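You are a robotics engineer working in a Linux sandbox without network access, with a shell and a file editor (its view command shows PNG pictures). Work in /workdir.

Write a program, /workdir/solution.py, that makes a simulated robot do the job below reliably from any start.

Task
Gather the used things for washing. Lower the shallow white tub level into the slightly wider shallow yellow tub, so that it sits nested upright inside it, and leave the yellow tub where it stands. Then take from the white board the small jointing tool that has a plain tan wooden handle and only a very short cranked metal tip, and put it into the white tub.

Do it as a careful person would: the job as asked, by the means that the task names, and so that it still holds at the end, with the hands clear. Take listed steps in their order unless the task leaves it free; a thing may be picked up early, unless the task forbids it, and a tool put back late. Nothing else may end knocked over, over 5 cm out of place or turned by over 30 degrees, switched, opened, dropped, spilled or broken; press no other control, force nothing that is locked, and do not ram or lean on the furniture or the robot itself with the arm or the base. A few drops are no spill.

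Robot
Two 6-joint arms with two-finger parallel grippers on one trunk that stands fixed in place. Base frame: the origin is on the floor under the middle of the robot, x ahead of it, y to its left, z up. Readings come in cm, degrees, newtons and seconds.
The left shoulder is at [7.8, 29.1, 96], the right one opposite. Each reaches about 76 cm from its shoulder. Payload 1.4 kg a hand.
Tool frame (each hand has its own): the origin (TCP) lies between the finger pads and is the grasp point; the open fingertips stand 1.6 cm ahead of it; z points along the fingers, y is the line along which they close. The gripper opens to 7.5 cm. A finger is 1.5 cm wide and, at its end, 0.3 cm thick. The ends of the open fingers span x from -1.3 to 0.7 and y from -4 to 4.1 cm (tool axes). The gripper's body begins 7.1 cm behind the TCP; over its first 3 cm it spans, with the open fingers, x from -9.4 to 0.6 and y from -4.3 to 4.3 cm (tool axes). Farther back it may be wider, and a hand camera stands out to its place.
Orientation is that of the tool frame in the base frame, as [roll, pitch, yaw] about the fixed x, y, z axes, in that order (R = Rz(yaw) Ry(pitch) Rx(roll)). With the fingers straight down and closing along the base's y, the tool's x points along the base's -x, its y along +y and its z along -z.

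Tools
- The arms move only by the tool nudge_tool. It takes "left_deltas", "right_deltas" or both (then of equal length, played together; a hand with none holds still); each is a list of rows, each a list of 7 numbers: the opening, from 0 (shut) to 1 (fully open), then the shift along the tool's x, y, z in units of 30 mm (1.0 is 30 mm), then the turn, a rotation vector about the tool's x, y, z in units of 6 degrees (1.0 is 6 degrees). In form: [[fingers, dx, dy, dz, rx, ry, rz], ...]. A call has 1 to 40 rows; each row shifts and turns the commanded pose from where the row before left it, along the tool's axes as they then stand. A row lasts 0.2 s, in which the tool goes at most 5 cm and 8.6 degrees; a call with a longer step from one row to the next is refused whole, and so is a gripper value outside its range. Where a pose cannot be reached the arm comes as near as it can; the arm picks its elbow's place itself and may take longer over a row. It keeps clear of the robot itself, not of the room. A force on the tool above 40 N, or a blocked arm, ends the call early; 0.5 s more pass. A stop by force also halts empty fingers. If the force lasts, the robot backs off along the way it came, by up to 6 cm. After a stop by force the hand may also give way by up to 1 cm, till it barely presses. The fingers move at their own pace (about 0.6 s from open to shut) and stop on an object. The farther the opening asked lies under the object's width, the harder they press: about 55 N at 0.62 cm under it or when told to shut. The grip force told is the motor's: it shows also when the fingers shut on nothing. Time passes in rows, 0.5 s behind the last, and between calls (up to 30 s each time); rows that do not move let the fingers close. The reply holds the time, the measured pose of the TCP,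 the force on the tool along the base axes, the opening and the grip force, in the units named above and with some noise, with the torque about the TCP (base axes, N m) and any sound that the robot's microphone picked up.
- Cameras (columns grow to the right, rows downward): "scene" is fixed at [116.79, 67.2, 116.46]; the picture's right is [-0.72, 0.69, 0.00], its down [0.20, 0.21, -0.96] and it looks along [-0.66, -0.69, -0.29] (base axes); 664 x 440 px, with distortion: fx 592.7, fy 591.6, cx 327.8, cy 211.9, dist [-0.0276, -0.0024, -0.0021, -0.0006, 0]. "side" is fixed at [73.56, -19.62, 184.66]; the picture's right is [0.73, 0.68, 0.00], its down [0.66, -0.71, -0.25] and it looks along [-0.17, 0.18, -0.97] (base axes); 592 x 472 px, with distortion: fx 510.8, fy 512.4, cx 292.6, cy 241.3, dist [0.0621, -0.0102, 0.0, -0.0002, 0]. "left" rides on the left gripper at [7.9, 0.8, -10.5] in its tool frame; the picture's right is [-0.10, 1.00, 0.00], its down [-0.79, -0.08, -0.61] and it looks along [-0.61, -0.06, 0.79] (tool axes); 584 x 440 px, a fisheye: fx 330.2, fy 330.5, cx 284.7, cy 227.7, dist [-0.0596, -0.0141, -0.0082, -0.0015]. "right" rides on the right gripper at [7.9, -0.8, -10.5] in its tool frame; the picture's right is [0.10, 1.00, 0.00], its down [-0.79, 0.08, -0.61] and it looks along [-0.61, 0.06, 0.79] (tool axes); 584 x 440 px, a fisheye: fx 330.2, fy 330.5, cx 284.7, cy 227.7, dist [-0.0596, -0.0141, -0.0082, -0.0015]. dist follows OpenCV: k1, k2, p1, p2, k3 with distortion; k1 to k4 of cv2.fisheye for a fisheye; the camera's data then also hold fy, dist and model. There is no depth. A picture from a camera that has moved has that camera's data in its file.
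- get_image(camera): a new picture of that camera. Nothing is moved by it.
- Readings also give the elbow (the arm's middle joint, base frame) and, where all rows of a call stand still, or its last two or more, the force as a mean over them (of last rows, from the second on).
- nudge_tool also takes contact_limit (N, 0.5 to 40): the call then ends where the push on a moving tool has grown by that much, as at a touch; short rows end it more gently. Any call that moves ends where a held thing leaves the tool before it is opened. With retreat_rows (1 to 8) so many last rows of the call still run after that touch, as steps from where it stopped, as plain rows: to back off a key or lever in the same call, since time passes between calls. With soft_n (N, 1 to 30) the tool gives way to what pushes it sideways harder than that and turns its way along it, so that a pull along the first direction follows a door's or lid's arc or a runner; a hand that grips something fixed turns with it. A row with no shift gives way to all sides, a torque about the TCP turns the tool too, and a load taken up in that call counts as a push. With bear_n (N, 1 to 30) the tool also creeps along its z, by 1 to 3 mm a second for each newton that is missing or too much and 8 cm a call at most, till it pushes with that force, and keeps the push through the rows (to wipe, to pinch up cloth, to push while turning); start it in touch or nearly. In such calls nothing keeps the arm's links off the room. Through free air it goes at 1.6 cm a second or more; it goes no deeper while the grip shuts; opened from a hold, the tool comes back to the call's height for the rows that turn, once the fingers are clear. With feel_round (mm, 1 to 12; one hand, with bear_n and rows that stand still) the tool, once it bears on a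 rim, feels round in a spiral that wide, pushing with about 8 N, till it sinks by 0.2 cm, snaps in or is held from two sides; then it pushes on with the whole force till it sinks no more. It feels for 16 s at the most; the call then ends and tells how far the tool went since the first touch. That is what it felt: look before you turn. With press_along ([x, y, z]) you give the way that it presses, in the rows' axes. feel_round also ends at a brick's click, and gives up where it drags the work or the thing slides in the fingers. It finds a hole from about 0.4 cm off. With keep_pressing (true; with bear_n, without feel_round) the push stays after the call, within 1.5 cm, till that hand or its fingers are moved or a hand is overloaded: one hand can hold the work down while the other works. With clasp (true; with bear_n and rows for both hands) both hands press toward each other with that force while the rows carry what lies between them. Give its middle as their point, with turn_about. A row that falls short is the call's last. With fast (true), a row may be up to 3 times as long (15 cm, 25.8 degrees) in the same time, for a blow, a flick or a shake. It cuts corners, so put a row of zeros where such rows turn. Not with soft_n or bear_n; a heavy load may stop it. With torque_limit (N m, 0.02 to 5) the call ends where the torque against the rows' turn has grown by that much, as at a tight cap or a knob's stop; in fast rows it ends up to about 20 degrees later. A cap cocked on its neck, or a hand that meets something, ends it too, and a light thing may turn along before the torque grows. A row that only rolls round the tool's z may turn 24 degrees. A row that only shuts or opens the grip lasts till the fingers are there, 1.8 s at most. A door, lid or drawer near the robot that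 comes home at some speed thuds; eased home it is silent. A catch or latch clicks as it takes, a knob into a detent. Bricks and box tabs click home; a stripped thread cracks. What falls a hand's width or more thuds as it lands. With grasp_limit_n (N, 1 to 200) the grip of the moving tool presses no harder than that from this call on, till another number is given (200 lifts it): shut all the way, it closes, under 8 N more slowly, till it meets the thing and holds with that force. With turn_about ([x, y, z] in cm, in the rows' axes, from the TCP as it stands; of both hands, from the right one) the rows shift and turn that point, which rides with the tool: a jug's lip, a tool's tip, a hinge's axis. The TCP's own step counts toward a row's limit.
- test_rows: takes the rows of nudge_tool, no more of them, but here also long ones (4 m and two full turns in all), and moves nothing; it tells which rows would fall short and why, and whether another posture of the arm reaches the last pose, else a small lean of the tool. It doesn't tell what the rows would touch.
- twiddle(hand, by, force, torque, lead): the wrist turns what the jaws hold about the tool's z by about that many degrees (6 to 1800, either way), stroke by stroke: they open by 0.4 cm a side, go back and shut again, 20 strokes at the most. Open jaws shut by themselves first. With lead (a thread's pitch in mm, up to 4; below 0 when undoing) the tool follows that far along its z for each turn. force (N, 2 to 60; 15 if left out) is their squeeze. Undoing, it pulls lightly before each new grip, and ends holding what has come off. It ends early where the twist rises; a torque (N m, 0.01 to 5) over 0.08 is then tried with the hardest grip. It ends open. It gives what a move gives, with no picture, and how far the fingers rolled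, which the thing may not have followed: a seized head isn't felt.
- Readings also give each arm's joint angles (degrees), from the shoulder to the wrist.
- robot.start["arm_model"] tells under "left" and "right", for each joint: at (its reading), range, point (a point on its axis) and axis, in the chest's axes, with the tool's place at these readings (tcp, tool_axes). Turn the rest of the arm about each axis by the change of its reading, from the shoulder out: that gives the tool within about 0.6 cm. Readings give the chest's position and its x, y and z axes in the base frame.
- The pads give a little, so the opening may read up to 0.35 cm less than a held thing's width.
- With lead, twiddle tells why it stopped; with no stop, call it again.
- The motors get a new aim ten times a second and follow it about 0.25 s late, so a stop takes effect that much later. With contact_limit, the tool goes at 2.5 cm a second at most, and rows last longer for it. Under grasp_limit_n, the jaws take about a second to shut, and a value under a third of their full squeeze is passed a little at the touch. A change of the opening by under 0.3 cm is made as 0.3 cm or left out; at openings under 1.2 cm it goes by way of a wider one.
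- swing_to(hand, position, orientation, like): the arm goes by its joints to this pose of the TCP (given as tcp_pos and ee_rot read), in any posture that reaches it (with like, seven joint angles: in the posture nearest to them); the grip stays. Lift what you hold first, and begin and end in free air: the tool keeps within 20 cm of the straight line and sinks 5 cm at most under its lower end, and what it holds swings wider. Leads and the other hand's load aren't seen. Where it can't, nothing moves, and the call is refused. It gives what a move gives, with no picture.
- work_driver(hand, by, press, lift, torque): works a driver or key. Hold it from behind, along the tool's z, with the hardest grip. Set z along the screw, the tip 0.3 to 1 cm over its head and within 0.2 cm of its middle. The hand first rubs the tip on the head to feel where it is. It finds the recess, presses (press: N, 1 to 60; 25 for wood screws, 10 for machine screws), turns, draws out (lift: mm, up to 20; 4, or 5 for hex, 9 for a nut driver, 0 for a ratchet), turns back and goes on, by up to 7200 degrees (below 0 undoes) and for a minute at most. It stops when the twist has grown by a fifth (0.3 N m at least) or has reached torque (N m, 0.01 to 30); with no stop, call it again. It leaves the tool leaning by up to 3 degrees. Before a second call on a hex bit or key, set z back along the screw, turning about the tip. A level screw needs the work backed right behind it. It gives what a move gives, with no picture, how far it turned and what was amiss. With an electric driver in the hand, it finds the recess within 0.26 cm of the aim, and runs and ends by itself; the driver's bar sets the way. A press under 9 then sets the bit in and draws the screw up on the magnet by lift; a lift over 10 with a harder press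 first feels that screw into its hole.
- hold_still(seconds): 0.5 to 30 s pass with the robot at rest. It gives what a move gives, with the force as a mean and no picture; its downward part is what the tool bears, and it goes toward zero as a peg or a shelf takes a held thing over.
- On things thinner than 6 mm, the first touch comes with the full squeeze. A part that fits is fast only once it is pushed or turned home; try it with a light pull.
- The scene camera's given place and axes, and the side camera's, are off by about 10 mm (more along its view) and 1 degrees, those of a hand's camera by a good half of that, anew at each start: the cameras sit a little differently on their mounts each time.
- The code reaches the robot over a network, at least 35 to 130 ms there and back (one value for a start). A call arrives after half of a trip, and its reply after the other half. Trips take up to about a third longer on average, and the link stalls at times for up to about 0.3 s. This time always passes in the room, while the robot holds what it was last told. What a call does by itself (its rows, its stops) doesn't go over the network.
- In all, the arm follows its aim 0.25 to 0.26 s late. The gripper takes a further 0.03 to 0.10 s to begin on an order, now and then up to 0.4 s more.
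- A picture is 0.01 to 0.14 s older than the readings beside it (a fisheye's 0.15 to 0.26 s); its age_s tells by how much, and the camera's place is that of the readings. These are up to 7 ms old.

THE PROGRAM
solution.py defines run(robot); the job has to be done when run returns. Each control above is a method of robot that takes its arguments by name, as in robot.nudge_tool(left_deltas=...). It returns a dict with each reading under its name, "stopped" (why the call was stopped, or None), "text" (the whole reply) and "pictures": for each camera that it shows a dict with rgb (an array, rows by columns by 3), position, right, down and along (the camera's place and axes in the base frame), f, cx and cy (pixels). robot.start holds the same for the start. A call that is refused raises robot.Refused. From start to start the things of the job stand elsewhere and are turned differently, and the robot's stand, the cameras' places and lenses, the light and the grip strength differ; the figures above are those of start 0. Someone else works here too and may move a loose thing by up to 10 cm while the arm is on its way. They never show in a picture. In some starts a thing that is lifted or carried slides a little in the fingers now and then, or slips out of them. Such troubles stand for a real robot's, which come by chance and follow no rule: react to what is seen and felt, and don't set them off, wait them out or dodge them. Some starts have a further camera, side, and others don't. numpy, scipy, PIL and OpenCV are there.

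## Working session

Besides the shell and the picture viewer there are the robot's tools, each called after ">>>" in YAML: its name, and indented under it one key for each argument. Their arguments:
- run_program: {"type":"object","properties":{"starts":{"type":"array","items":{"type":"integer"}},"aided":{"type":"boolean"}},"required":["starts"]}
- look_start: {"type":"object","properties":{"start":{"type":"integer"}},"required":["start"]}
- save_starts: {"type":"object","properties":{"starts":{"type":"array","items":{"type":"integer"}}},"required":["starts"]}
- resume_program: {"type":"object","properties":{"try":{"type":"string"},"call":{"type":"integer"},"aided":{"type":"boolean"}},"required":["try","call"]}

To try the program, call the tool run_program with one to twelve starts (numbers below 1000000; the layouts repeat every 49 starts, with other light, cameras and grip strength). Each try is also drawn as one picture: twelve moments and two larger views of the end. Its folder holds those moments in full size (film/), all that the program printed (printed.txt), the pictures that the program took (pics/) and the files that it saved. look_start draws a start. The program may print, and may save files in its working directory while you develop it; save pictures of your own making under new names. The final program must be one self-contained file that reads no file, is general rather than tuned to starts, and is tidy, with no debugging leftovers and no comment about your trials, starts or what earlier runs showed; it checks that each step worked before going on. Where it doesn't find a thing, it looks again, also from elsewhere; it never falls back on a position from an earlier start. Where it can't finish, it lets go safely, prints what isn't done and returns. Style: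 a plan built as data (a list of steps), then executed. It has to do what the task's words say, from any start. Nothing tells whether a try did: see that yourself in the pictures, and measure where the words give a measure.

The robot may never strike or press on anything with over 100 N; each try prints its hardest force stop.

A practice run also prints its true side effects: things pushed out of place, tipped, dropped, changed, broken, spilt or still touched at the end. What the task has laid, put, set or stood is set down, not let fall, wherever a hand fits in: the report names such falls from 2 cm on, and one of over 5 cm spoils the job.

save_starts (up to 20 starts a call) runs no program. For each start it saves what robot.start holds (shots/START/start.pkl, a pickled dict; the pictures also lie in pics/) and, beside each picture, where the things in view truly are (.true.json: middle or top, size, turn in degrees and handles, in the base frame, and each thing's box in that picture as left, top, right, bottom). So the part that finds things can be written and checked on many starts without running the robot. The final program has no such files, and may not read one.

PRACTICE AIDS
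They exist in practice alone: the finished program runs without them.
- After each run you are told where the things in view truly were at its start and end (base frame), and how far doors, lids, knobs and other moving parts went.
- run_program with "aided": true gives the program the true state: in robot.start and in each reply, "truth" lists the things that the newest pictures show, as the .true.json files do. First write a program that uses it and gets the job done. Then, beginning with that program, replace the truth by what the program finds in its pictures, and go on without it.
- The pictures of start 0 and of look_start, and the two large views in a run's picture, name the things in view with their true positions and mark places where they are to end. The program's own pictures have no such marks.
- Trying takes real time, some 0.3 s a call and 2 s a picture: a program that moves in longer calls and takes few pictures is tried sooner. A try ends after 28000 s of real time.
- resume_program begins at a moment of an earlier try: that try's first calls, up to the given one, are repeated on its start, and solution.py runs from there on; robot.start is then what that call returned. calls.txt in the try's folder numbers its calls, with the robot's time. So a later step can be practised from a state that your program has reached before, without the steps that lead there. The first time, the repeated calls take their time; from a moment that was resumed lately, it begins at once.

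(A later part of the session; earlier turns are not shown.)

```bash
cd /workdir && wc -l src/*.py && cat build.sh dbg.sh && cat src/00_head.py src/10_geometry.py src/20_shapes.py
```

```text
    8 src/00_head.py
  107 src/10_geometry.py
  169 src/20_shapes.py
  172 src/30_view.py
  154 src/40_finding.py
   64 src/50_linkage.py
  116 src/60_planning.py
  109 src/70_hand.py
  287 src/80_job.py
   67 src/90_debug.py
 1253 total
#!/bin/sh
if [ "$1" = final ]; then cat src/[0-8]*.py > solution.py; else cat src/*.py > solution.py; fi
python -m py_compile solution.py && wc -l solution.py
#!/bin/sh
# dbg.sh RUN [from-pattern] : compact log
sed -n "/${2:-==}/,\$p" runs/$1/debug.txt | awk '/^      err/{printf " err%s",substr($0,10);next} /^      held/{printf " H%s",substr($0,11);next} {printf "\n%s",$0}' | sed 's/  */ /g; s/\[ /[/g; s/ \]/]/g; s/ F \[[^]]*\]//; s/margins/m/; s/\.\([] ]\)/\1/g; s/score/sc/' | cut -c1-${3:-170}; echo
from dataclasses import dataclass
from itertools import chain

import cv2
import numpy as np
from scipy.optimize import least_squares
from scipy.spatial.transform import Rotation

# ---------------------------------------------------------------- geometry (cm, degrees)

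X, Y, Z = np.eye(3)
FINGERS_DOWN = np.diag([-1.0, 1.0, -1.0])


def norm(v):
    return float(np.linalg.norm(v))


def unit(v):
    v = np.asarray(v, float)
    return v / (np.linalg.norm(v, axis=-1, keepdims=True) + 1e-12)


def spin(rotvec):
    """Rotation matrices for rotation vectors in degrees."""
    return Rotation.from_rotvec(np.asarray(rotvec, float), degrees=True).as_matrix()


def rotvec_of(R):
    return Rotation.from_matrix(R).as_rotvec(degrees=True)


def wrapped(degrees):
    return (degrees + 180) % 360 - 180


def bearing(v):
    return np.degrees(np.arctan2(v[..., 1], v[..., 0]))


def toward(degrees):
    a = np.radians(degrees)
    return np.stack([np.cos(a), np.sin(a), np.zeros_like(a)], -1)


def angle_between(a, b):
    return float(np.degrees(np.arccos(np.clip(unit(a) @ unit(b), -1, 1))))


def aligning(a, b):
    """The least rotation that takes direction a to direction b."""
    return spin(unit(np.cross(a, b)) * angle_between(a, b))


def about(axis, degrees):
    return spin(np.multiply.outer(degrees, axis))


def excess(value, limit=0.0):
    return np.maximum(value - limit, 0.0)


class Pose:
    """A place p and axes R, or arrays of them; calling it maps points of its own frame outward."""

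    def __init__(self, p=(0, 0, 0), R=np.eye(3)):
        self.p, self.R = np.array(p, float), np.array(R, float)

    def __call__(self, points):
        points = np.asarray(points, float)
        if points.ndim == 1:
            return self.R @ points + self.p
        return self.turn(points) + self.p[..., None, :]

    def __getitem__(self, index):
        return Pose(self.p[index], self.R[index] if self.R.ndim > 2 else self.R)

    def turn(self, directions):
        return directions @ self.R.swapaxes(-1, -2)

    def __matmul__(self, other):
        return Pose((self.R @ other.p[..., None])[..., 0] + self.p, self.R @ other.R)

    def inverse(self):
        back = self.R.swapaxes(-1, -2)
        return Pose(-(back @ self.p[..., None])[..., 0], back)

    def shifted(self, by):
        return Pose(self.p + by, self.R)

    def raised(self, by):
        return self.shifted(np.multiply.outer(by, Z))

    def blend(self, other, t):
        return Pose(self.p + np.multiply.outer(t, other.p - self.p), self.R @ about(rotvec_of(self.R.T @ other.R), t))

    def gap(self, other):
        """Distance and angle to another pose."""
        return norm(other.p - self.p), norm(rotvec_of(self.R.T @ other.R))


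def cheapest(cost, *ranges):
    """The arguments within the ranges at which a vectorised cost is least, and that cost."""
    low, high = np.array(ranges, float).T
    rng = np.random.default_rng(0)
    tries = rng.uniform(low, high, (800 * len(ranges), len(ranges)))
    for _ in range(12):
        costs = cost(*tries.T)
        best = tries[np.argsort(costs)[:40]]
        steps = best[rng.integers(40, size=600)] - best[rng.integers(40, size=600)]
        offspring = best[rng.integers(20, size=600)] + steps * rng.uniform(0, 0.9, (600, 1))
        tries = np.clip(np.vstack([best, offspring + rng.normal(0, 0.005, steps.shape) * (high - low)]), low, high)
    return tries[0], float(costs.min())


# ---------------------------------------------------------------- shapes of the things

BENCH_Z = 76.2          # heights at which a search begins; each close look measures them anew
BOARD_Z = 77.8


def along_line(points, count):
    """Evenly spaced points of a polyline, with its directions there."""
    points = np.asarray(points, float)
    run = np.r_[0, np.cumsum(np.linalg.norm(np.diff(points, axis=0), axis=1))]
    at = (np.arange(count) + 0.5) / count * run[-1]
    piece = np.searchsorted(run, at) - 1
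    direction = unit(np.diff(points, axis=0))[piece]
    return points[piece] + direction * (at - run[piece])[:, None], direction


def rod_edges(centres, directions, radius, eye):
    """Both outlines of a round rod as seen from the eye."""
    side = unit(np.cross(directions, eye - centres)) * np.reshape(radius, (-1, 1))
    return np.concatenate([centres + side, centres - side], -2), np.concatenate([directions, directions], -2)


def silhouette(cloud, eye, count):
    """The outline of a convex cloud of points as seen from the eye."""
    rays = (cloud - eye) @ aligning(Z, cloud.mean(0) - eye)
    corners = cv2.convexHull((rays[:, :2] / rays[:, 2:]).astype(np.float32), returnPoints=False).ravel()
    loop = np.roll(corners, -corners.argmin())
    return along_line(cloud[np.r_[loop, loop[0]]], count)


class Tub:
    """A cone with a bead round its rim. Its frame lies at the rim's top, z up."""
    BEAD = 0.27
    RING = toward(np.arange(0, 360, 6.0))
    ROUND = np.cross(Z, RING)
    middle = np.zeros(3)

    def __init__(self, name, rim, foot, height):
        self.name, self.rim, self.foot, self.height = name, rim, foot, height
        self.wall = rim + 0.03
        self.slope = (self.wall - foot) / height

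    def bead_outline(self, eye):
        """The bead's edges, but for those that blend with the wall or hide behind the near rim."""
        points, directions = rod_edges(self.RING * self.rim - Z * self.BEAD, self.ROUND, self.BEAD, eye)
        near, open_top = self.RING @ eye > self.rim + 1.3, eye[2] > 0.08 * norm(eye)
        distinct = np.r_[~near & open_top, near | open_top]
        return points[distinct], directions[distinct]

    def outline(self, eye):
        parts = [self.bead_outline(eye)]
        level = self.wall + self.slope * eye[2]
        facing = self.RING @ eye > level
        parts.append(((self.RING * self.foot - Z * self.height)[facing], self.ROUND[facing]))
        if abs(level) < 0.95 * norm(eye[:2]):
            for side in (-1, 1):
                out = toward(bearing(eye) + side * np.degrees(np.arccos(level / norm(eye[:2]))))
                parts.append(along_line([out * (self.wall - self.slope) - Z, out * self.foot - Z * self.height], 8))
        return [np.vstack(part) for part in zip(*parts)]

    def hulls(self):
        return [np.vstack([self.RING * (self.rim + self.BEAD), self.RING * self.foot - Z * self.height])]

    def overlap(self, pose, balls, margin):
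        """How far balls (x, y, z, radius) that ride on a pose in this frame must rise to clear tub and bench."""
        centres, radii = pose(balls[:, :3]), balls[:, 3]
        r, wide = np.hypot(centres[..., 0], centres[..., 1]), radii + margin
        inner, outer = self.rim - self.BEAD, self.rim + self.BEAD + 0.7
        beside = excess(np.maximum(inner - r, r - outer))
        on_rim = np.sqrt(excess(wide ** 2 - beside ** 2)) - margin
        within = np.maximum(0.25 - self.height + radii, (r + wide - inner) / self.slope)
        lowest = np.where(beside < wide, on_rim, np.where(r < inner, within, 1.0 - self.height + radii))
        return (lowest - centres[..., 2]).max(-1)


class Nest(Tub):
    """One tub seated in another, in the inner one's frame."""

    def __init__(self, name, inner, outer, seated):
        super().__init__(name, inner.rim, inner.foot, inner.height)
        self.outer, self.drop = outer, Z * seated

    def outline(self, eye):
        points, directions = self.outer.outline(eye + self.drop)
        points = points - self.drop
        crossing = points + (eye - points) * ((-self.BEAD - points[:, 2]) / np.maximum(eye[2] - points[:, 2], 0.1))[:, None]
        past_rim = (np.hypot(crossing[:, 0], crossing[:, 1]) > self.rim + self.BEAD + 0.1) & (points @ eye > -2 * norm(eye))
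        return [np.vstack(part) for part in zip(self.bead_outline(eye), (points[past_rim], directions[past_rim]))]


class Jointer:
    """A turned handle along x from its butt, and a crank to one side (1 left, -1 right)."""
    name = "jointer"
    STATIONS = np.array([0.0, 0.4, 1.0, 2.2, 4.0, 6.0, 8.0, 9.7, 10.9, 11.4])
    RADII = np.array([0.81, 1.04, 1.11, 1.2, 1.27, 1.28, 1.27, 1.19, 1.07, 0.81])
    RADIUS = RADII.max()
    CRANK = np.array([[11.85, 0.0, -0.14], [12.02, 5.41, -1.0], [15.61, 5.06, -0.95]])
    WIRE = 0.17
    middle = np.array([6.4, 0.0, 0.0])

    def __init__(self, side):
        self.crank = self.CRANK * [1, side, 1]
        ring = np.roll(Tub.RING, 1, axis=1)
        self.handle = np.vstack([X * s + ring * r for s, r in zip(self.STATIONS, self.RADII)])
        axis, wire = along_line([X * 0.4, X * 11.0], 10), along_line(self.crank, 9)
        radii = np.r_[np.interp(axis[0][:, 0], self.STATIONS, self.RADII), np.full(9, self.WIRE)]
        self.rods = np.vstack([axis[0], wire[0]]), np.vstack([axis[1], wire[1]]), radii
        self.balls = np.vstack([np.c_[self.rods[0], radii], np.c_[self.crank, np.full(3, self.WIRE)]])

    def pieces(self, eye):
        """The outlines of the handle, the shank and the tip."""
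        elbow, corner, tip = self.crank
        return [silhouette(self.handle, eye, 50),
                rod_edges(*along_line([0.75 * elbow + 0.25 * corner, corner], 12), self.WIRE, eye),
                rod_edges(*along_line([corner, tip], 10), self.WIRE, eye)]

    def outline(self, eye):
        return [np.vstack(part) for part in zip(*self.pieces(eye))]

    def hulls(self):
        return [self.handle, self.crank[:2], self.crank[1:]]


class Fingers:
    """Both fingers at a given opening, in the tool frame."""
    TIP = 1.6
    GAZE = np.array([-0.61, 0.0, 0.79])     # where the hand's camera looks
    BACK = np.array([[0.5, 0.28, 1.63], [0.51, 0.77, -1.16], [0.48, 1.59, -3.06], [0.54, 2.36, -5.07],
                     [0.2, 2.55, -5.8]])
    CREASE = np.array([[0.43, -0.03, 1.6], [0.67, 0.37, -5.6]])
    FRONT = np.array([[-0.37, 0.02, 1.75], [-1.69, 0.0, 0.29], [-2.79, 0.1, -0.8], [-4.94, 0.22, -3.22]])
    BODY = np.array([[x, y, z] for x in (-9.4, 0.6) for y in np.linspace(-6.5, 6.5, 7) for z in (-5.8, -10.0)])
    FINGER_BALLS = np.array([[0.25, 0.15, 1.4, 0.22], [0.15, 0.3, 0.2, 0.35], [0.1, 0.4, -1.1, 0.45],
                             [0.0, 0.7, -2.5, 0.7], [-0.3, 1.0, -4.0, 1.0], [-0.6, 1.2, -5.5, 1.3],
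                             [-0.3, 0.1, 1.4, 0.22], [-1.3, 0.2, 0.3, 0.3], [-2.4, 0.25, -0.8, 0.35],
                             [-3.5, 0.3, -2.0, 0.4], [-4.5, 0.4, -3.2, 0.5]])
    WRIST_BALLS = np.array([[x, y, -8.6, 1.6] for x in (-1.0, -4.4, -7.8) for y in (-4.0, 0.0, 4.0)]
                           + [[9.0, 0.0, -11.9, 2.0], [-4.4, 0.0, -14.0, 4.0], [-4.4, 0.0, -20.0, 4.0]])
    middle = np.zeros(3)

    def __init__(self, opening):
        self.opening = opening
        centres, radii = self.FINGER_BALLS[:, :3], self.FINGER_BALLS[:, 3]
        self.balls = np.vstack([np.c_[finger, radii] for finger in self.both(centres)] + [self.WRIST_BALLS])

    def both(self, points):
        return [(np.asarray(points) + Y * self.opening / 2) * [1, side, 1] for side in (-1, 1)]

    def lowest(self, pose):
        return (pose(self.balls[:, :3])[..., 2] - self.balls[:, 3]).min(-1)

    def outline(self, eye):
        lines = ((self.BACK, 24), (self.CREASE, 10), (self.FRONT, 18), ([self.CREASE[0], self.BACK[0]], 2))
        parts = [along_line(line, count) for points, count in lines for line in self.both(points)]
        return [np.vstack(part) for part in zip(*parts)]

    def hulls(self):
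        tip = np.vstack([self.BACK[:2], self.CREASE[:1], self.FRONT[:3]])
        root = np.vstack([self.BACK[1:], self.CREASE[1:], self.FRONT[2:], [[-7.5, 0.3, -6.0]]])
        return self.both(tip) + self.both(root) + [self.BODY]


WHITE = Tub("white tub", rim=6.4, foot=5.64, height=6.3)
YELLOW = Tub("yellow tub", rim=7.03, foot=5.87, height=6.85)
SEATED = 0.85           # height of the white tub's rim over the yellow one's when nested
NEST = Nest("pair of tubs", WHITE, YELLOW, SEATED)
JOINTER, JOINTER_OVERTURNED = Jointer(-1), Jointer(1)
```

```bash
cd /workdir && cat src/50_linkage.py src/60_planning.py src/70_hand.py
```

```text
# ---------------------------------------------------------------- what an arm can reach

class Linkage:
    """An arm's joint angles for poses of its tool, with the elbow up."""
    JOINTS = [0, 1, 3, 4, 5, 6]

    def __init__(self, model, chest):
        points, axes = np.array(model["point"]) + chest, np.array(model["axis"])
        tool = Pose(np.array(model["tcp"]) + chest, np.transpose(model["tool_axes"]))
        fingers, out = tool.R[:, 2], unit(np.cross(axes[1], Z))
        wrist = points[6] + fingers * ((points[5] - points[6]) @ fingers)
        self.base, self.wrist = points[0] * [1, 1, 0], tool.inverse()(wrist)
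        chain = (np.array([points[1], points[3], points[4], wrist]) - self.base) @ (out + 1j * Z)
        self.shoulder, self.links = chain[0], abs(np.diff(chain))
        self.low, self.high = np.array(model["range"])[self.JOINTS].T
        self.now = np.array(model["at"])[self.JOINTS]
        pitch = np.cross(out, Z)
        self.signs = np.sign((axes[self.JOINTS] * [Z, pitch, pitch, pitch, out, fingers]).sum(1))
        self.zero = self._angles(tool)[0]

    def _angles(self, pose):
        upper, fore, hand = self.links
        wrist, fingers = pose(self.wrist) - self.base, pose.R[..., 2]
        out = toward(bearing(wrist))
        plane = out + 1j * Z
        dip = np.angle((fingers * plane).sum(-1))
        span = (wrist * plane).sum(-1) - hand * np.exp(1j * dip) - self.shoulder
        elbow = -np.arccos(np.clip((abs(span) ** 2 - upper ** 2 - fore ** 2) / (2 * upper * fore), -1, 1))
        lift = np.angle(span / (upper + fore * np.exp(1j * elbow)))
        sway = np.arcsin(np.clip((fingers * np.cross(Z, out)).sum(-1), -1, 1))
        under = out * np.sin(dip)[..., None] - Z * np.cos(dip)[..., None]
        roll = np.arctan2((np.cross(under, pose.R[..., 0]) * fingers).sum(-1), (under * pose.R[..., 0]).sum(-1))
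        angles = np.degrees(np.stack([np.radians(bearing(wrist)), lift, elbow, dip - lift - elbow, sway, roll], -1))
        return angles, upper + fore - abs(span)

    def joints(self, pose):
        return self.now + self.signs * wrapped(self._angles(pose)[0] - self.zero)

    def turned(self, pose, angles):
        """The tool's pose after the joints have turned by small angles."""
        probe = 0.01 * np.eye(6)
        rates = (self.joints(Pose(pose.p + probe[:, :3], spin(probe[:, 3:]) @ pose.R)) - self.joints(pose)) / 0.01
        change = np.linalg.lstsq(rates.T, angles, rcond=1e-3)[0]
        return Pose(pose.p + change[:3], spin(change[3:]) @ pose.R)

    def stiction(self, pose):
        """By how many degrees each joint's command must lead it before it follows."""
        return np.array([0.2, 0.015 * norm((pose.p - self.base)[:2]), 0.4, 0.4, 0.3, 0.3])

    def margins(self, pose):
        """The length that the arm has to spare, and the least angle left to a joint's end."""
        joints = self.joints(pose)
        return self._angles(pose)[1], np.minimum(joints - self.low, self.high - joints).min(-1)

    def eased(self, pose, most=5.0):
        """The pose drawn toward the arm's base, by so much at most, where it would stretch the arm."""
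        return pose.shifted(-toward(bearing(pose.p - self.base)) * min(most, excess(3.0, self.margins(pose)[0])))

    def strain(self, pose):
        """0 for an easy pose, 1 at the edge of what is safe to ask for, and steeply more beyond."""
        spare, angle = self.margins(pose)
        return (excess(4.0, spare) / 3.0) ** 4 + (excess(12.0, angle) / 8.0) ** 4


# ---------------------------------------------------------------- choosing grips and set-down poses

RIM_DEPTH = 2.5         # how far the fingertips reach down the white tub's wall
RIM_OPENING = 4.5
RIM_SLANT = 12.0        # at this slant the outer fingertip lies against the wall under the bead
TUB_HOVER = 8.6         # height of the carried tub's rim over the yellow one's
LYING_DEPTH = 2.5       # how far the jointer's middle lies under the rim when its butt rests in the tub


@dataclass
class Grasp:
    cost: float
    grip: Pose              # the tool in the thing's frame
    opening: float
    squared: Pose = None    # the same after the fingers have shut
    swing: float = 0.0      # the turn about the vertical on the way to the target


def tip_advance(depth, lean):
    """How far along the fingers the TCP lies past a point that their tips are to pass by this depth."""
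    lean = np.radians(lean)
    return (depth - 0.45 * abs(np.sin(lean))) / np.cos(lean) - Fingers.TIP


def standoff(grip):
    """From here the hand's camera has the thing that the grip is to take in full view."""
    return grip.shifted(12.0 * unit(0.9 * Z - grip.R @ Fingers.GAZE))


def hover(grip):
    """Just clear of the thing, straight up between the fingers' faces."""
    across = grip.R[..., 1]
    return grip.shifted(3.3 * unit(Z - across * across[..., 2:]))


def rim_grip(heading, side, lean, skew):
    """The tool's pose in a tub's frame that pinches the wall on its left (1) or right (-1).

    With a skew the fingers meet the wall askew and swing the tub square to them as they shut.
    """
    R = about(Z, skew) @ about(X, -side * RIM_SLANT) @ about(Y, -lean) @ FINGERS_DOWN
    wall = np.multiply.outer(side, Y) * (WHITE.rim - 0.25) - Z * RIM_DEPTH / 2
    return Pose(R=about(Z, heading)) @ Pose(wall + R[..., 2] * tip_advance(RIM_DEPTH / 2, lean)[..., None], R)


def plan_tub(linkage, white, yellow):
    """A grip on the white tub's rim with which the arm can also lower it into the yellow one."""
    balls = Fingers(RIM_OPENING).balls

    def cost(side, lean, skew, take, give):
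        grip = white @ rim_grip(take, np.sign(side), lean, skew)
        seat = yellow @ rim_grip(give, np.sign(side), lean, 0 * skew)
        strain = sum(linkage.strain(pose) for pose in (grip, hover(grip), seat, seat.raised(TUB_HOVER)))
        bump = sum(excess(YELLOW.overlap(yellow.inverse() @ pose, balls, 2.5)) for pose in (grip, standoff(grip)))
        twist = sum((wrapped(heading - bearing(tub.p - linkage.base)) / 70) ** 2
                    for heading, tub in ((take, white), (give, yellow)))
        return 0.5 * strain + 3 * bump + twist + ((lean - 25) / 25) ** 2 + (skew / 15) ** 2

    (side, lean, skew, take, give), least = cheapest(cost, (-1, 1), (0, 58), (-45, 45), (-150, 150), (-150, 150))
    side = np.sign(side)
    return Grasp(least, rim_grip(take, side, lean, skew), RIM_OPENING, rim_grip(take, side, lean, 0.0), give - take - skew)


def handle_opening(tilt):
    """A hand that tilts round the handle opens less, or its lower finger would meet the board early."""
    return 2 * Jointer.RADIUS + np.interp(abs(tilt), [5, 25], [2.8, 1.0])


def handle_grip(station, lean, tilt, facing):
    """The tool's pose in the jointer's frame that holds its handle, facing the crank (1) or the butt (-1)."""
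    R = about(X, tilt) @ about(Z, 90 - 90 * facing) @ about(Y, -lean) @ FINGERS_DOWN
    slant = np.radians(abs(tilt))
    depth = np.minimum(0.9, (Jointer.RADIUS - (Jointer.RADIUS + 0.3) * np.sin(slant)) / np.cos(slant))
    return Pose(np.multiply.outer(station, X) + R[..., 2] * tip_advance(depth, lean)[..., None], R)


LAYING_RANGES = (-180, 180), (25, 65), (-90, 90), (-3, 4), (-4, 4)


def laid_in_tub(shape, grip, heading, rise, roll, along, across):
    """The jointer's pose in the tub's frame, butt down and as low as it and the hand that holds it can go."""
    R = about(Y, -rise) @ about(X, roll)
    offset = np.multiply.outer(along, X) + np.multiply.outer(across, Y)
    pose = Pose(R=about(Z, heading)) @ Pose(offset - R @ shape.middle, R)
    fingers = Fingers(2 * Jointer.RADIUS + 1.2).balls
    return pose.raised(np.maximum(WHITE.overlap(pose, shape.balls, 0.5), WHITE.overlap(pose @ grip, fingers, 0.4) + 0.3))


def laying_cost(linkage, shape, grip, tub, *laying):
    pose = laid_in_tub(shape, grip, *laying)
    tool = tub @ pose @ grip
    drop = pose(shape.middle)[..., 2] + LYING_DEPTH
    twist = (wrapped(bearing(tool.R[..., 1]) - 90 - bearing(tub.p - linkage.base)) / 90) ** 2
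    return drop + 3 * excess(drop, 1.6) + 0.3 * (linkage.strain(tool) + linkage.strain(tool.raised(8.0)) + twist)


def plan_jointer(linkage, jointer, tub):
    """A grip on the jointer's handle with which the arm can also lay it into the tub."""
    def cost(station, lean, tilt, facing, *laying):
        grip = handle_grip(station, lean, tilt, np.sign(facing))
        tool = jointer.pose @ grip
        strain = linkage.strain(tool) + linkage.strain(tool.raised(4.0))
        bump = excess(WHITE.overlap(tub.inverse() @ tool, Fingers.WRIST_BALLS, 2.0))
        awkward = (tilt / 20) ** 2 + ((station - 6.5) / 3) ** 2 + ((lean - 20) / 30) ** 2 + (facing < 0)
        return 0.3 * (strain + awkward) + bump + laying_cost(linkage, jointer.shape, grip, tub, *laying)

    (station, lean, tilt, facing, *_), least = cheapest(cost, (3, 10), (-20, 44), (-38, 38), (-0.5, 1), *LAYING_RANGES)
    return Grasp(least, handle_grip(station, lean, tilt, np.sign(facing)), handle_opening(tilt))


def plan_laying(linkage, shape, grip, tub):
    """Cost and the jointer's pose in the tub's frame for a grip as it has turned out."""
    laying, least = cheapest(lambda *laying: laying_cost(linkage, shape, grip, tub, *laying), *LAYING_RANGES)
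    return least, laid_in_tub(shape, grip, *laying)


# ---------------------------------------------------------------- moving a hand

FULL_OPENING = 7.5


class Setback(Exception):
    """A step did not work out; the text says why."""


class Hand:
    """One arm with its gripper and its camera."""

    def __init__(self, robot, readings, side):
        self.robot, self.readings, self.side = robot, readings, side
        self.linkage = Linkage(readings["arm_model"][side], np.array(readings["chest position"]))
        self.opening = FULL_OPENING
        self.lead = np.zeros(6)         # by how much each joint's command is ahead of it
        view = View(readings["pictures"][side])
        self.mount = fit(view, Fingers(self.width), self.pose, 0.6, 0.4).pose.inverse() @ view.camera

    @property
    def pose(self):
        turn = Rotation.from_euler("xyz", self.readings[self.side + "_ee_rot"], degrees=True)
        return Pose(self.readings[self.side + "_tcp_pos"], turn.as_matrix())

    @property
    def width(self):
        return self.readings[self.side + "_width"]

    def play(self, steps, **limits):
        """Play rows of shifts and turns, and come to rest. Returns why they were stopped, if they were."""
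        rows = [[self.opening / FULL_OPENING, *map(float, step)] for step in [*steps, np.zeros(6), np.zeros(6)]]
        for first in range(0, len(rows), 40):
            reply = self.robot.nudge_tool(**{self.side + "_deltas": rows[first:first + 40]}, **limits)
            self.readings.update(reply)
            if reply["stopped"] or "out of reach" in reply["text"]:
                return reply["stopped"] or "the arm can't reach that far"
        return None

    def move(self, *goals, pace=2.5, **limits):
        """Go by straight lines through the goals, by at most pace cm a row."""
        arm, (*_, before, goal) = self.linkage, (self.pose, *goals)
        last_turns = arm.joints(goal) - arm.joints(goal.blend(before, min(1.0, 3.0 / (0.01 + goal.gap(before)[0]))))
        lead = arm.stiction(goal) * np.clip(last_turns / 0.15, -1, 1)
        steps, at = [], arm.turned(self.pose, self.lead)
        for aim in (*goals[:-1], arm.turned(goal, lead)):
            distance, angle = at.gap(aim)
            path = at.blend(aim, np.linspace(0, 1, int(max(distance, angle / 2) / pace) + 2))
            hops = path[:-1].inverse() @ path[1:]
            steps.extend(np.c_[hops.p / 3, rotvec_of(hops.R) / 6])
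            at = aim
        stopped = self.play(steps, **limits)
        lead = 0.0 if stopped else lead + arm.joints(goal) - arm.joints(self.pose)
        self.lead = np.clip(lead, -arm.stiction(goal), arm.stiction(goal))
        return stopped

    def settle(self, goal, tolerance=0.25, **options):
        """Move, and make up for what the soft joints leave short."""
        for _ in range(3):
            stopped = self.move(goal, **options)
            distance, angle = self.pose.gap(goal)
            if stopped or (distance < tolerance and angle < 5 * tolerance):
                break
        return stopped

    def set_opening(self, opening):
        self.opening = opening
        self.play([np.zeros(6)] * 2)

    def look(self):
        view = View(self.robot.get_image(camera=self.side)["pictures"][self.side], self.pose @ self.mount)
        view.cover(Fingers(self.width), self.pose)
        return view

    def outpost(self, angle, distance, height, lean):
        """A pose that faces away from the arm's base, at an angle that counts toward the arm's own side."""
        heading = angle if self.side == "left" else -angle
        return Pose(self.linkage.base + toward(heading) * distance + Z * height,
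                    about(Z, heading) @ about(Y, -lean) @ FINGERS_DOWN)

    def vantage(self, point, floor):
        """Cost and pose from which the camera looks down on a point from close by."""
        lens, fingers = self.mount.p, Fingers(FULL_OPENING)

        def pose_at(lean, distance, turn):
            R = about(Z, bearing(point - self.linkage.base) + turn) @ about(Y, -lean) @ FINGERS_DOWN
            return Pose(point - R @ lens - distance[..., None] * (R @ unit([-0.39, 0.0, 0.92])), R)

        def cost(lean, distance, turn):
            pose = pose_at(lean, distance, turn)
            low = excess(floor, fingers.lowest(pose))
            return self.linkage.strain(pose) + low ** 2 + ((lean - 8) / 25) ** 2 + ((distance - 25) / 12) ** 2 + (turn / 40) ** 2

        best, least = cheapest(cost, (0, 45), (22, 50), (-60, 60))
        return least, pose_at(*best[:, None])[0]

    def lowest(self):
        return Fingers(self.width).lowest(self.pose)

    def travel(self, goal, floor):
        """Go to a pose by a way on which no part of the hand is lower than the floor, but at its ends."""
        def lifted(pose):
            return self.linkage.eased(pose.raised(excess(floor, Fingers(self.width).lowest(pose))), 3.0)

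        if norm(goal.p - self.pose.p) < 1.0:
            return self.move(goal)
        return self.move(lifted(self.pose), lifted(self.pose.blend(goal, 0.5)), lifted(goal), goal, pace=3.5)
```

```bash
cd /workdir && cat src/80_job.py src/90_debug.py
```

```text
# ---------------------------------------------------------------- the job

CLEAR_Z = BENCH_Z + 11.0        # hands travel above this height
SURVEY = [(0, 41, 96, 12), (0, 53, 100, 38), (-28, 42, 96, 14), (24, 42, 96, 14), (-24, 53, 100, 38), (20, 53, 100, 38),
          (0, 26, 98, 5), (-55, 40, 96, 14), (-40, 26, 98, 5)]       # angle, distance, height, lean
HELD_WIDTH = {WHITE.name: (0.2, 1.1), JOINTER.name: (1.8, 2.9)}
OUT_OF_REACH = 25.0             # no grip that costs more is tried


class Job:
    """The hands, what is known of the things, and the steps of the plan."""

    def __init__(self, robot):
        self.robot = robot
        readings = dict(robot.start)
        self.hands = [Hand(robot, readings, side) for side in ("right", "left")]
        self.fixed_cameras = [name for name in ("side", "scene") if name in readings["pictures"]]
        self.hand = self.hands[0]
        self.known = {}         # a thing's name: its latest sighting
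        self.held = None        # the carried thing's sighting, in the tool frame
        self.source = None      # where the carried thing was taken from

    # -- looking

    def fixed_views(self):
        for name in self.fixed_cameras:
            yield View(self.robot.get_image(camera=name)["pictures"][name])

    def survey_views(self):
        for hand in self.hands:
            self.use(hand)
            for post in SURVEY:
                hand.travel(hand.outpost(*post), CLEAR_Z)
                yield hand.look()

    def close_view(self, point):
        """A picture of a point from the hand that can come nearest to it."""
        (_, pose), hand = min(((hand.vantage(point, CLEAR_Z), hand) for hand in self.hands), key=lambda pair: pair[0][0])
        self.use(hand)
        hand.opening = FULL_OPENING
        hand.travel(pose, CLEAR_Z)
        return hand.look()

    def locate(self, shape, height, views):
        """Go through views until one shows the thing, at about that height, and a close look bears it out."""
        for view in views:
            found = search(view, shape, np.array([50.0, 0.0, height]), 60.0)
            if found and min(norm((found.middle - hand.linkage.base)[:2]) for hand in self.hands) < 85.0:
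                point = found.middle * [1, 1, 0] + Z * height
                found = search(self.close_view(point), shape, point, 12.0)
                if found and found.merit > 0.48:
                    self.known[shape.name] = found
                    return
        raise Setback(f"can't find the {shape.name}")

    def observe(self, shape, view=None, afresh=False):
        """Measure a thing anew with the working hand's camera; returns how far that moves it."""
        view, last = view or self.hand.look(), self.known[shape.name]
        if afresh:
            found = search(view, last.shape, last.middle, 15.0) or follow(view, last, slack=2.5)
        else:
            found = follow(view, last) or search(view, last.shape, last.middle, 15.0)
        if not found:
            raise Setback(f"the {shape.name} isn't in sight where it was")
        self.known[shape.name] = found
        return norm(found.middle - last.middle)

    def inspect_load(self):
        """Measure how the carried thing sits in the hand; returns the view, with that thing covered."""
        self.check_grip()
        view, pose = self.hand.look(), self.hand.pose
        last = Sighting(self.held.shape, pose @ self.held.pose)
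        found = follow(view, last) or follow(view, last, slack=3.0)
        if not found:
            raise Setback(f"the {self.held.shape.name} isn't seen in the hand")
        self.held = Sighting(found.shape, pose.inverse() @ found.pose)
        view.cover(found.shape, found.pose)
        return view

    # -- handling

    def park(self, hand):
        rest = hand.outpost(15, 25, 102, 5)
        if norm(hand.pose.p - rest.p) > 4.0:
            hand.travel(rest, CLEAR_Z)

    def use(self, hand):
        """Make this the working hand, with the other out of its way."""
        if hand is not self.hand:
            self.park(self.hand)
        self.hand = hand

    def best_plan(self, planner):
        return min(((planner(hand.linkage), hand) for hand in self.hands), key=lambda pair: pair[0].cost)

    def take(self, shape, planner):
        """Close in on a thing, measuring it anew at each stop, and grip it. Returns the plan that was used."""
        def grip():
            return self.known[shape.name].pose @ plan.grip

        for _ in range(4):
            plan, hand = self.best_plan(planner)
            if plan.cost > OUT_OF_REACH:
                raise Setback(f"the {shape.name} is out of reach")
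            self.use(hand)
            hand.opening = FULL_OPENING
            hand.travel(standoff(grip()), CLEAR_Z)
            if self.observe(shape, afresh=True) < 1.5:
                break
        else:
            raise Setback(f"the {shape.name} is seen elsewhere each time")
        hand.opening = plan.opening
        for station, tolerance in ((hover, 0.5), (lambda pose: pose, 0.35)):
            for _ in range(3):
                self.check(hand.settle(station(grip()), pace=1.2))
                if self.observe(shape) > 2.5:
                    raise Setback(f"the {shape.name} has moved")
                if norm(station(grip()).p - hand.pose.p) < tolerance:
                    break
        self.source = self.known[shape.name].pose
        self.held = Sighting(self.known[shape.name].shape, hand.pose.inverse() @ self.source)
        hand.set_opening(0.0)
        self.check_grip()
        return plan

    @staticmethod
    def check(stopped):
        if stopped:
            raise Setback(stopped)

    def check_grip(self):
        least, most = HELD_WIDTH[self.held.shape.name]
        if not least < self.hand.width < most:
            raise Setback(f"the fingers don't hold the {self.held.shape.name}")

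    def carry(self, *goals, pace=2.0):
        self.check(self.hand.move(*goals, pace=pace))
        self.check_grip()

    def home_in(self, target, tool_at, stations):
        """Lower the load from stop to stop, measuring it and its target anew at each."""
        for height, tolerance in stations:
            for _ in range(3):
                self.check(self.hand.settle(tool_at(height), pace=1.2))
                if self.observe(target, self.inspect_load()) > 2.0:
                    raise Setback(f"the {target.name} has moved")
                if norm(tool_at(height).p - self.hand.pose.p) < tolerance:
                    break

    def release(self, play):
        """Open by a little, and draw the fingers off along their length."""
        self.hand.set_opening(self.hand.width + play)
        self.held = None
        clear = self.hand.pose.shifted(-2.5 * self.hand.pose.R[:, 2]).raised(0.5)
        self.hand.move(clear, clear.raised(3.0), pace=1.0)

    def let_go(self):
        """After a setback: put back what the hand still holds, and lift it clear."""
        hand = self.hand
        if self.held and hand.width > 0.15:
            back = self.source @ self.held.pose.inverse()
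            rise = excess(hand.pose.p[2], back.p[2]) + 7.0 * (norm((hand.pose.p - back.p)[:2]) > 3.0)
            hand.move(hand.pose.raised(back.p[2] + rise - hand.pose.p[2]), hand.linkage.eased(back.raised(rise)),
                      back.raised(2.0), pace=2.0)
            hand.settle(back.raised(0.2), pace=0.8)
        if self.held:
            self.release(1.5)
        if hand.lowest() < CLEAR_Z:
            hand.move(hover(hand.pose), pace=1.5)

    # -- steps

    def clear_hands(self):
        for hand in self.hands:
            self.park(hand)

    def find_tubs(self):
        overviews = list(self.fixed_views())
        for tub in (YELLOW, WHITE):
            self.locate(tub, BENCH_Z + tub.height, chain(overviews, self.survey_views()))

    def pick_tub(self):
        self.plan = self.take(
            WHITE, lambda linkage: plan_tub(linkage, self.known[WHITE.name].pose, self.known[YELLOW.name].pose))
        self.held = Sighting(WHITE, self.plan.squared.inverse())
        self.carry(self.hand.linkage.eased(self.hand.pose.raised(3.0), 2.0))
        self.inspect_load()

    def tool_over_yellow(self, height, turn=0.0):
        """The tool's pose that holds the white tub on the yellow one's axis."""
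        white, yellow = self.hand.pose @ self.held.pose, self.known[YELLOW.name].pose
        R = aligning(white.R[:, 2], yellow.R[:, 2]) @ about(white.R[:, 2], turn) @ white.R
        return Pose(yellow(Z * height), R) @ self.held.pose.inverse()

    def nest_tub(self):
        hand = self.hand
        above = self.tool_over_yellow(TUB_HOVER + 0.8, self.plan.swing)
        self.carry(hand.linkage.eased(hand.pose.raised(above.p[2] + 0.5 - hand.pose.p[2])), above)
        self.observe(YELLOW, self.inspect_load())
        self.home_in(YELLOW, self.tool_over_yellow, ((TUB_HOVER, 0.5), (5.2, 0.3)))
        depth = -Fingers(hand.width).lowest(self.held.pose.inverse())
        self.check(hand.settle(self.tool_over_yellow(np.clip(depth - 0.5, SEATED, SEATED + 1.4)), pace=0.6))
        hand.look()
        self.release(1.0)

    def check_nest(self):
        place = self.known[YELLOW.name].pose.raised(SEATED)
        found = search(self.close_view(place.p), NEST, place.p, 4.0)
        if not found:
            raise Setback("the white tub isn't seen in the yellow one")
        self.known[NEST.name] = found

    def plan_for_jointer(self, linkage):
        return plan_jointer(linkage, self.known[JOINTER.name], self.known[NEST.name].pose)

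    def find_jointer(self):
        self.locate(JOINTER, BOARD_Z + Jointer.RADIUS, self.survey_views())

    def pick_jointer(self):
        self.take(JOINTER, self.plan_for_jointer)
        self.inspect_load()
        self.carry(self.hand.linkage.eased(self.hand.pose.raised(4.0), 1.0))
        self.inspect_load()

    def lay_jointer(self):
        hand = self.hand
        _, laid = plan_laying(hand.linkage, self.held.shape, self.held.pose.inverse(), self.known[NEST.name].pose)

        def tool_at(height):
            return (self.known[NEST.name].pose @ laid.raised(height)) @ self.held.pose.inverse()

        above = tool_at(9.0)
        above = above.shifted(7.0 * unit((above(hand.mount.p) - above.p) * [1, 1, 0]))
        self.carry(hand.linkage.eased(hand.pose.raised(excess(above.p[2], hand.pose.p[2]))), above)
        self.observe(NEST, self.inspect_load(), afresh=True)
        self.home_in(NEST, tool_at, ((6.5, 0.35),))
        self.check(hand.settle(tool_at(0.1), pace=0.8))
        hand.look()
        self.known[JOINTER.name] = Sighting(self.held.shape, hand.pose @ self.held.pose)
        self.release(1.4)

    def check_jointer(self):
        view = self.close_view(self.known[NEST.name].middle)
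        self.observe(NEST, view)
        follow(view, self.known[JOINTER.name], 3.0)


@dataclass
class Step:
    name: str
    action: object
    fallback: str       # the step to go on with after a setback


PLAN = [
    Step("clear the view", Job.clear_hands, fallback="clear the view"),
    Step("find the tubs", Job.find_tubs, fallback="clear the view"),
    Step("pick up the white tub", Job.pick_tub, fallback="clear the view"),
    Step("lower it into the yellow tub", Job.nest_tub, fallback="see that it is nested"),
    Step("see that it is nested", Job.check_nest, fallback="clear the view"),
    Step("find the jointer", Job.find_jointer, fallback="find the jointer"),
    Step("pick up the jointer", Job.pick_jointer, fallback="find the jointer"),
    Step("lay it into the white tub", Job.lay_jointer, fallback="see that it lies in the tub"),
    Step("see that it lies in the tub", Job.check_jointer, fallback="find the jointer"),
    Step("take the hands clear", Job.clear_hands, fallback="take the hands clear"),
]
MOST_SETBACKS = 2


def run(robot):
    job, names = Job(robot), [step.name for step in PLAN]
    at = setbacks = 0
    while at < len(PLAN) and setbacks < MOST_SETBACKS:
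        try:
            PLAN[at].action(job)
            at += 1
        except (Setback, robot.Refused) as why:
            print(f"Setback in '{names[at]}': {why}")
            job.let_go()
            at, setbacks = names.index(PLAN[at].fallback), setbacks + 1
    if at < len(PLAN):
        job.clear_hands()
        print("Not done:", "; ".join(names[at:-1]))
    else:
        print("Done: the tubs are nested and the jointer lies in the white one.")




# ======== development only
import pickle, time, traceback
np.set_printoptions(precision=1, suppress=True, linewidth=200)
_LOG = open("debug.txt", "w"); _VIEWS = []; _N = [0]; _FITS = []
def _p(*a): print(*a, file=_LOG); _LOG.flush()
_play = Hand.play
def play(self, steps, **k):
    r = _play(self, steps, **k); _N[0] += (len(steps) + 41) // 40; R = self.readings
    _p("  #%d t%.0f" % (_N[0], R["t"]), self.side[0], "n%d" % len(steps), self.pose.p, "w", self.width, "g", R[self.side + "_grasp_force"], "F", R[self.side + "_force"], r or "",
       [l for l in R["text"].split("\n") if not l.startswith(("left_", "right_", "chest", "t:")) and "joints allow" not in l] or "")
    return r
Hand.play = play
_move = Hand.move
def move(self, *goals, **k):
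    r = _move(self, *goals, **k); g = goals[-1]
    _p("      err", self.pose.p - g.p, "%.1f" % self.pose.gap(g)[1], "margins %.1f %.0f" % self.linkage.margins(g))
    return r
Hand.move = move
_init = View.__init__
def init(self, picture, camera=None):
    _init(self, picture, camera); self.id = len(_VIEWS)
    _VIEWS.append(dict(picture=picture, camera=(self.camera.p, self.camera.R), fits=[], hand=None))
    if len(_VIEWS) > 2: _N[0] += 1
View.__init__ = init
_look = Hand.look
def look(self):
    v = _look(self); _VIEWS[-1]["hand"] = (self.side, self.pose.p, self.pose.R, self.width); return v
Hand.look = look
_fit = fit
def fit(*a):
    f = _fit(*a); _FITS.append(f); return f
_best_fit = best_fit
def _key(s): return s.name if s is not JOINTER_OVERTURNED else "over"
def best_fit(view, guesses, *a, **k):
    del _FITS[:]
    f = _best_fit(view, guesses, *a, **k)
    b = f or (max(_FITS, key=lambda f: f.merit) if _FITS else None)
    if b:
        _VIEWS[view.id]["fits"].append((_key(b.shape), b.pose.p, b.pose.R, f is not None, b.merit))
        _p("  v%d" % view.id, _key(b.shape), "OK" if f else "NO", "of", len(guesses), "like %.2f score %.2f seen %.2f" % (b.merit, b.score, b.seen), b.middle, rotvec_of(b.pose.R).round(0),
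           ("col %.2f" % (whiteness(view, b.pose) or -1)) if isinstance(b.shape, Tub) else "mot %.3f" % mottling(view, b.pose))
    return f
_inspect = Job.inspect_load
def inspect_load(self, *a, **k):
    v = _inspect(self, *a, **k); _p("      held", self.held.middle, rotvec_of(self.held.pose.R).round(0)); return v
Job.inspect_load = inspect_load
_cheapest = cheapest
def cheapest(*a):
    r = _cheapest(*a); _p("  plan %.1f" % r[1], r[0].round(1)); return r
def _wrap(step):
    action = step.action
    def act(job):
        _p("==", step.name)
        try: return action(job)
        except Setback as e: _p("SETBACK", e); raise
    step.action = act
for _s in PLAN: _wrap(_s)
_run = run
def run(robot):
    t = time.process_time()
    try: _run(robot)
    finally:
        for v in _VIEWS:
            v["picture"] = dict(v["picture"], rgb=cv2.imencode(".png", v["picture"]["rgb"])[1])
        pickle.dump(_VIEWS, open("views.pkl", "wb")); print("cpu %.0f views %d" % (time.process_time() - t, len(_VIEWS)))
```

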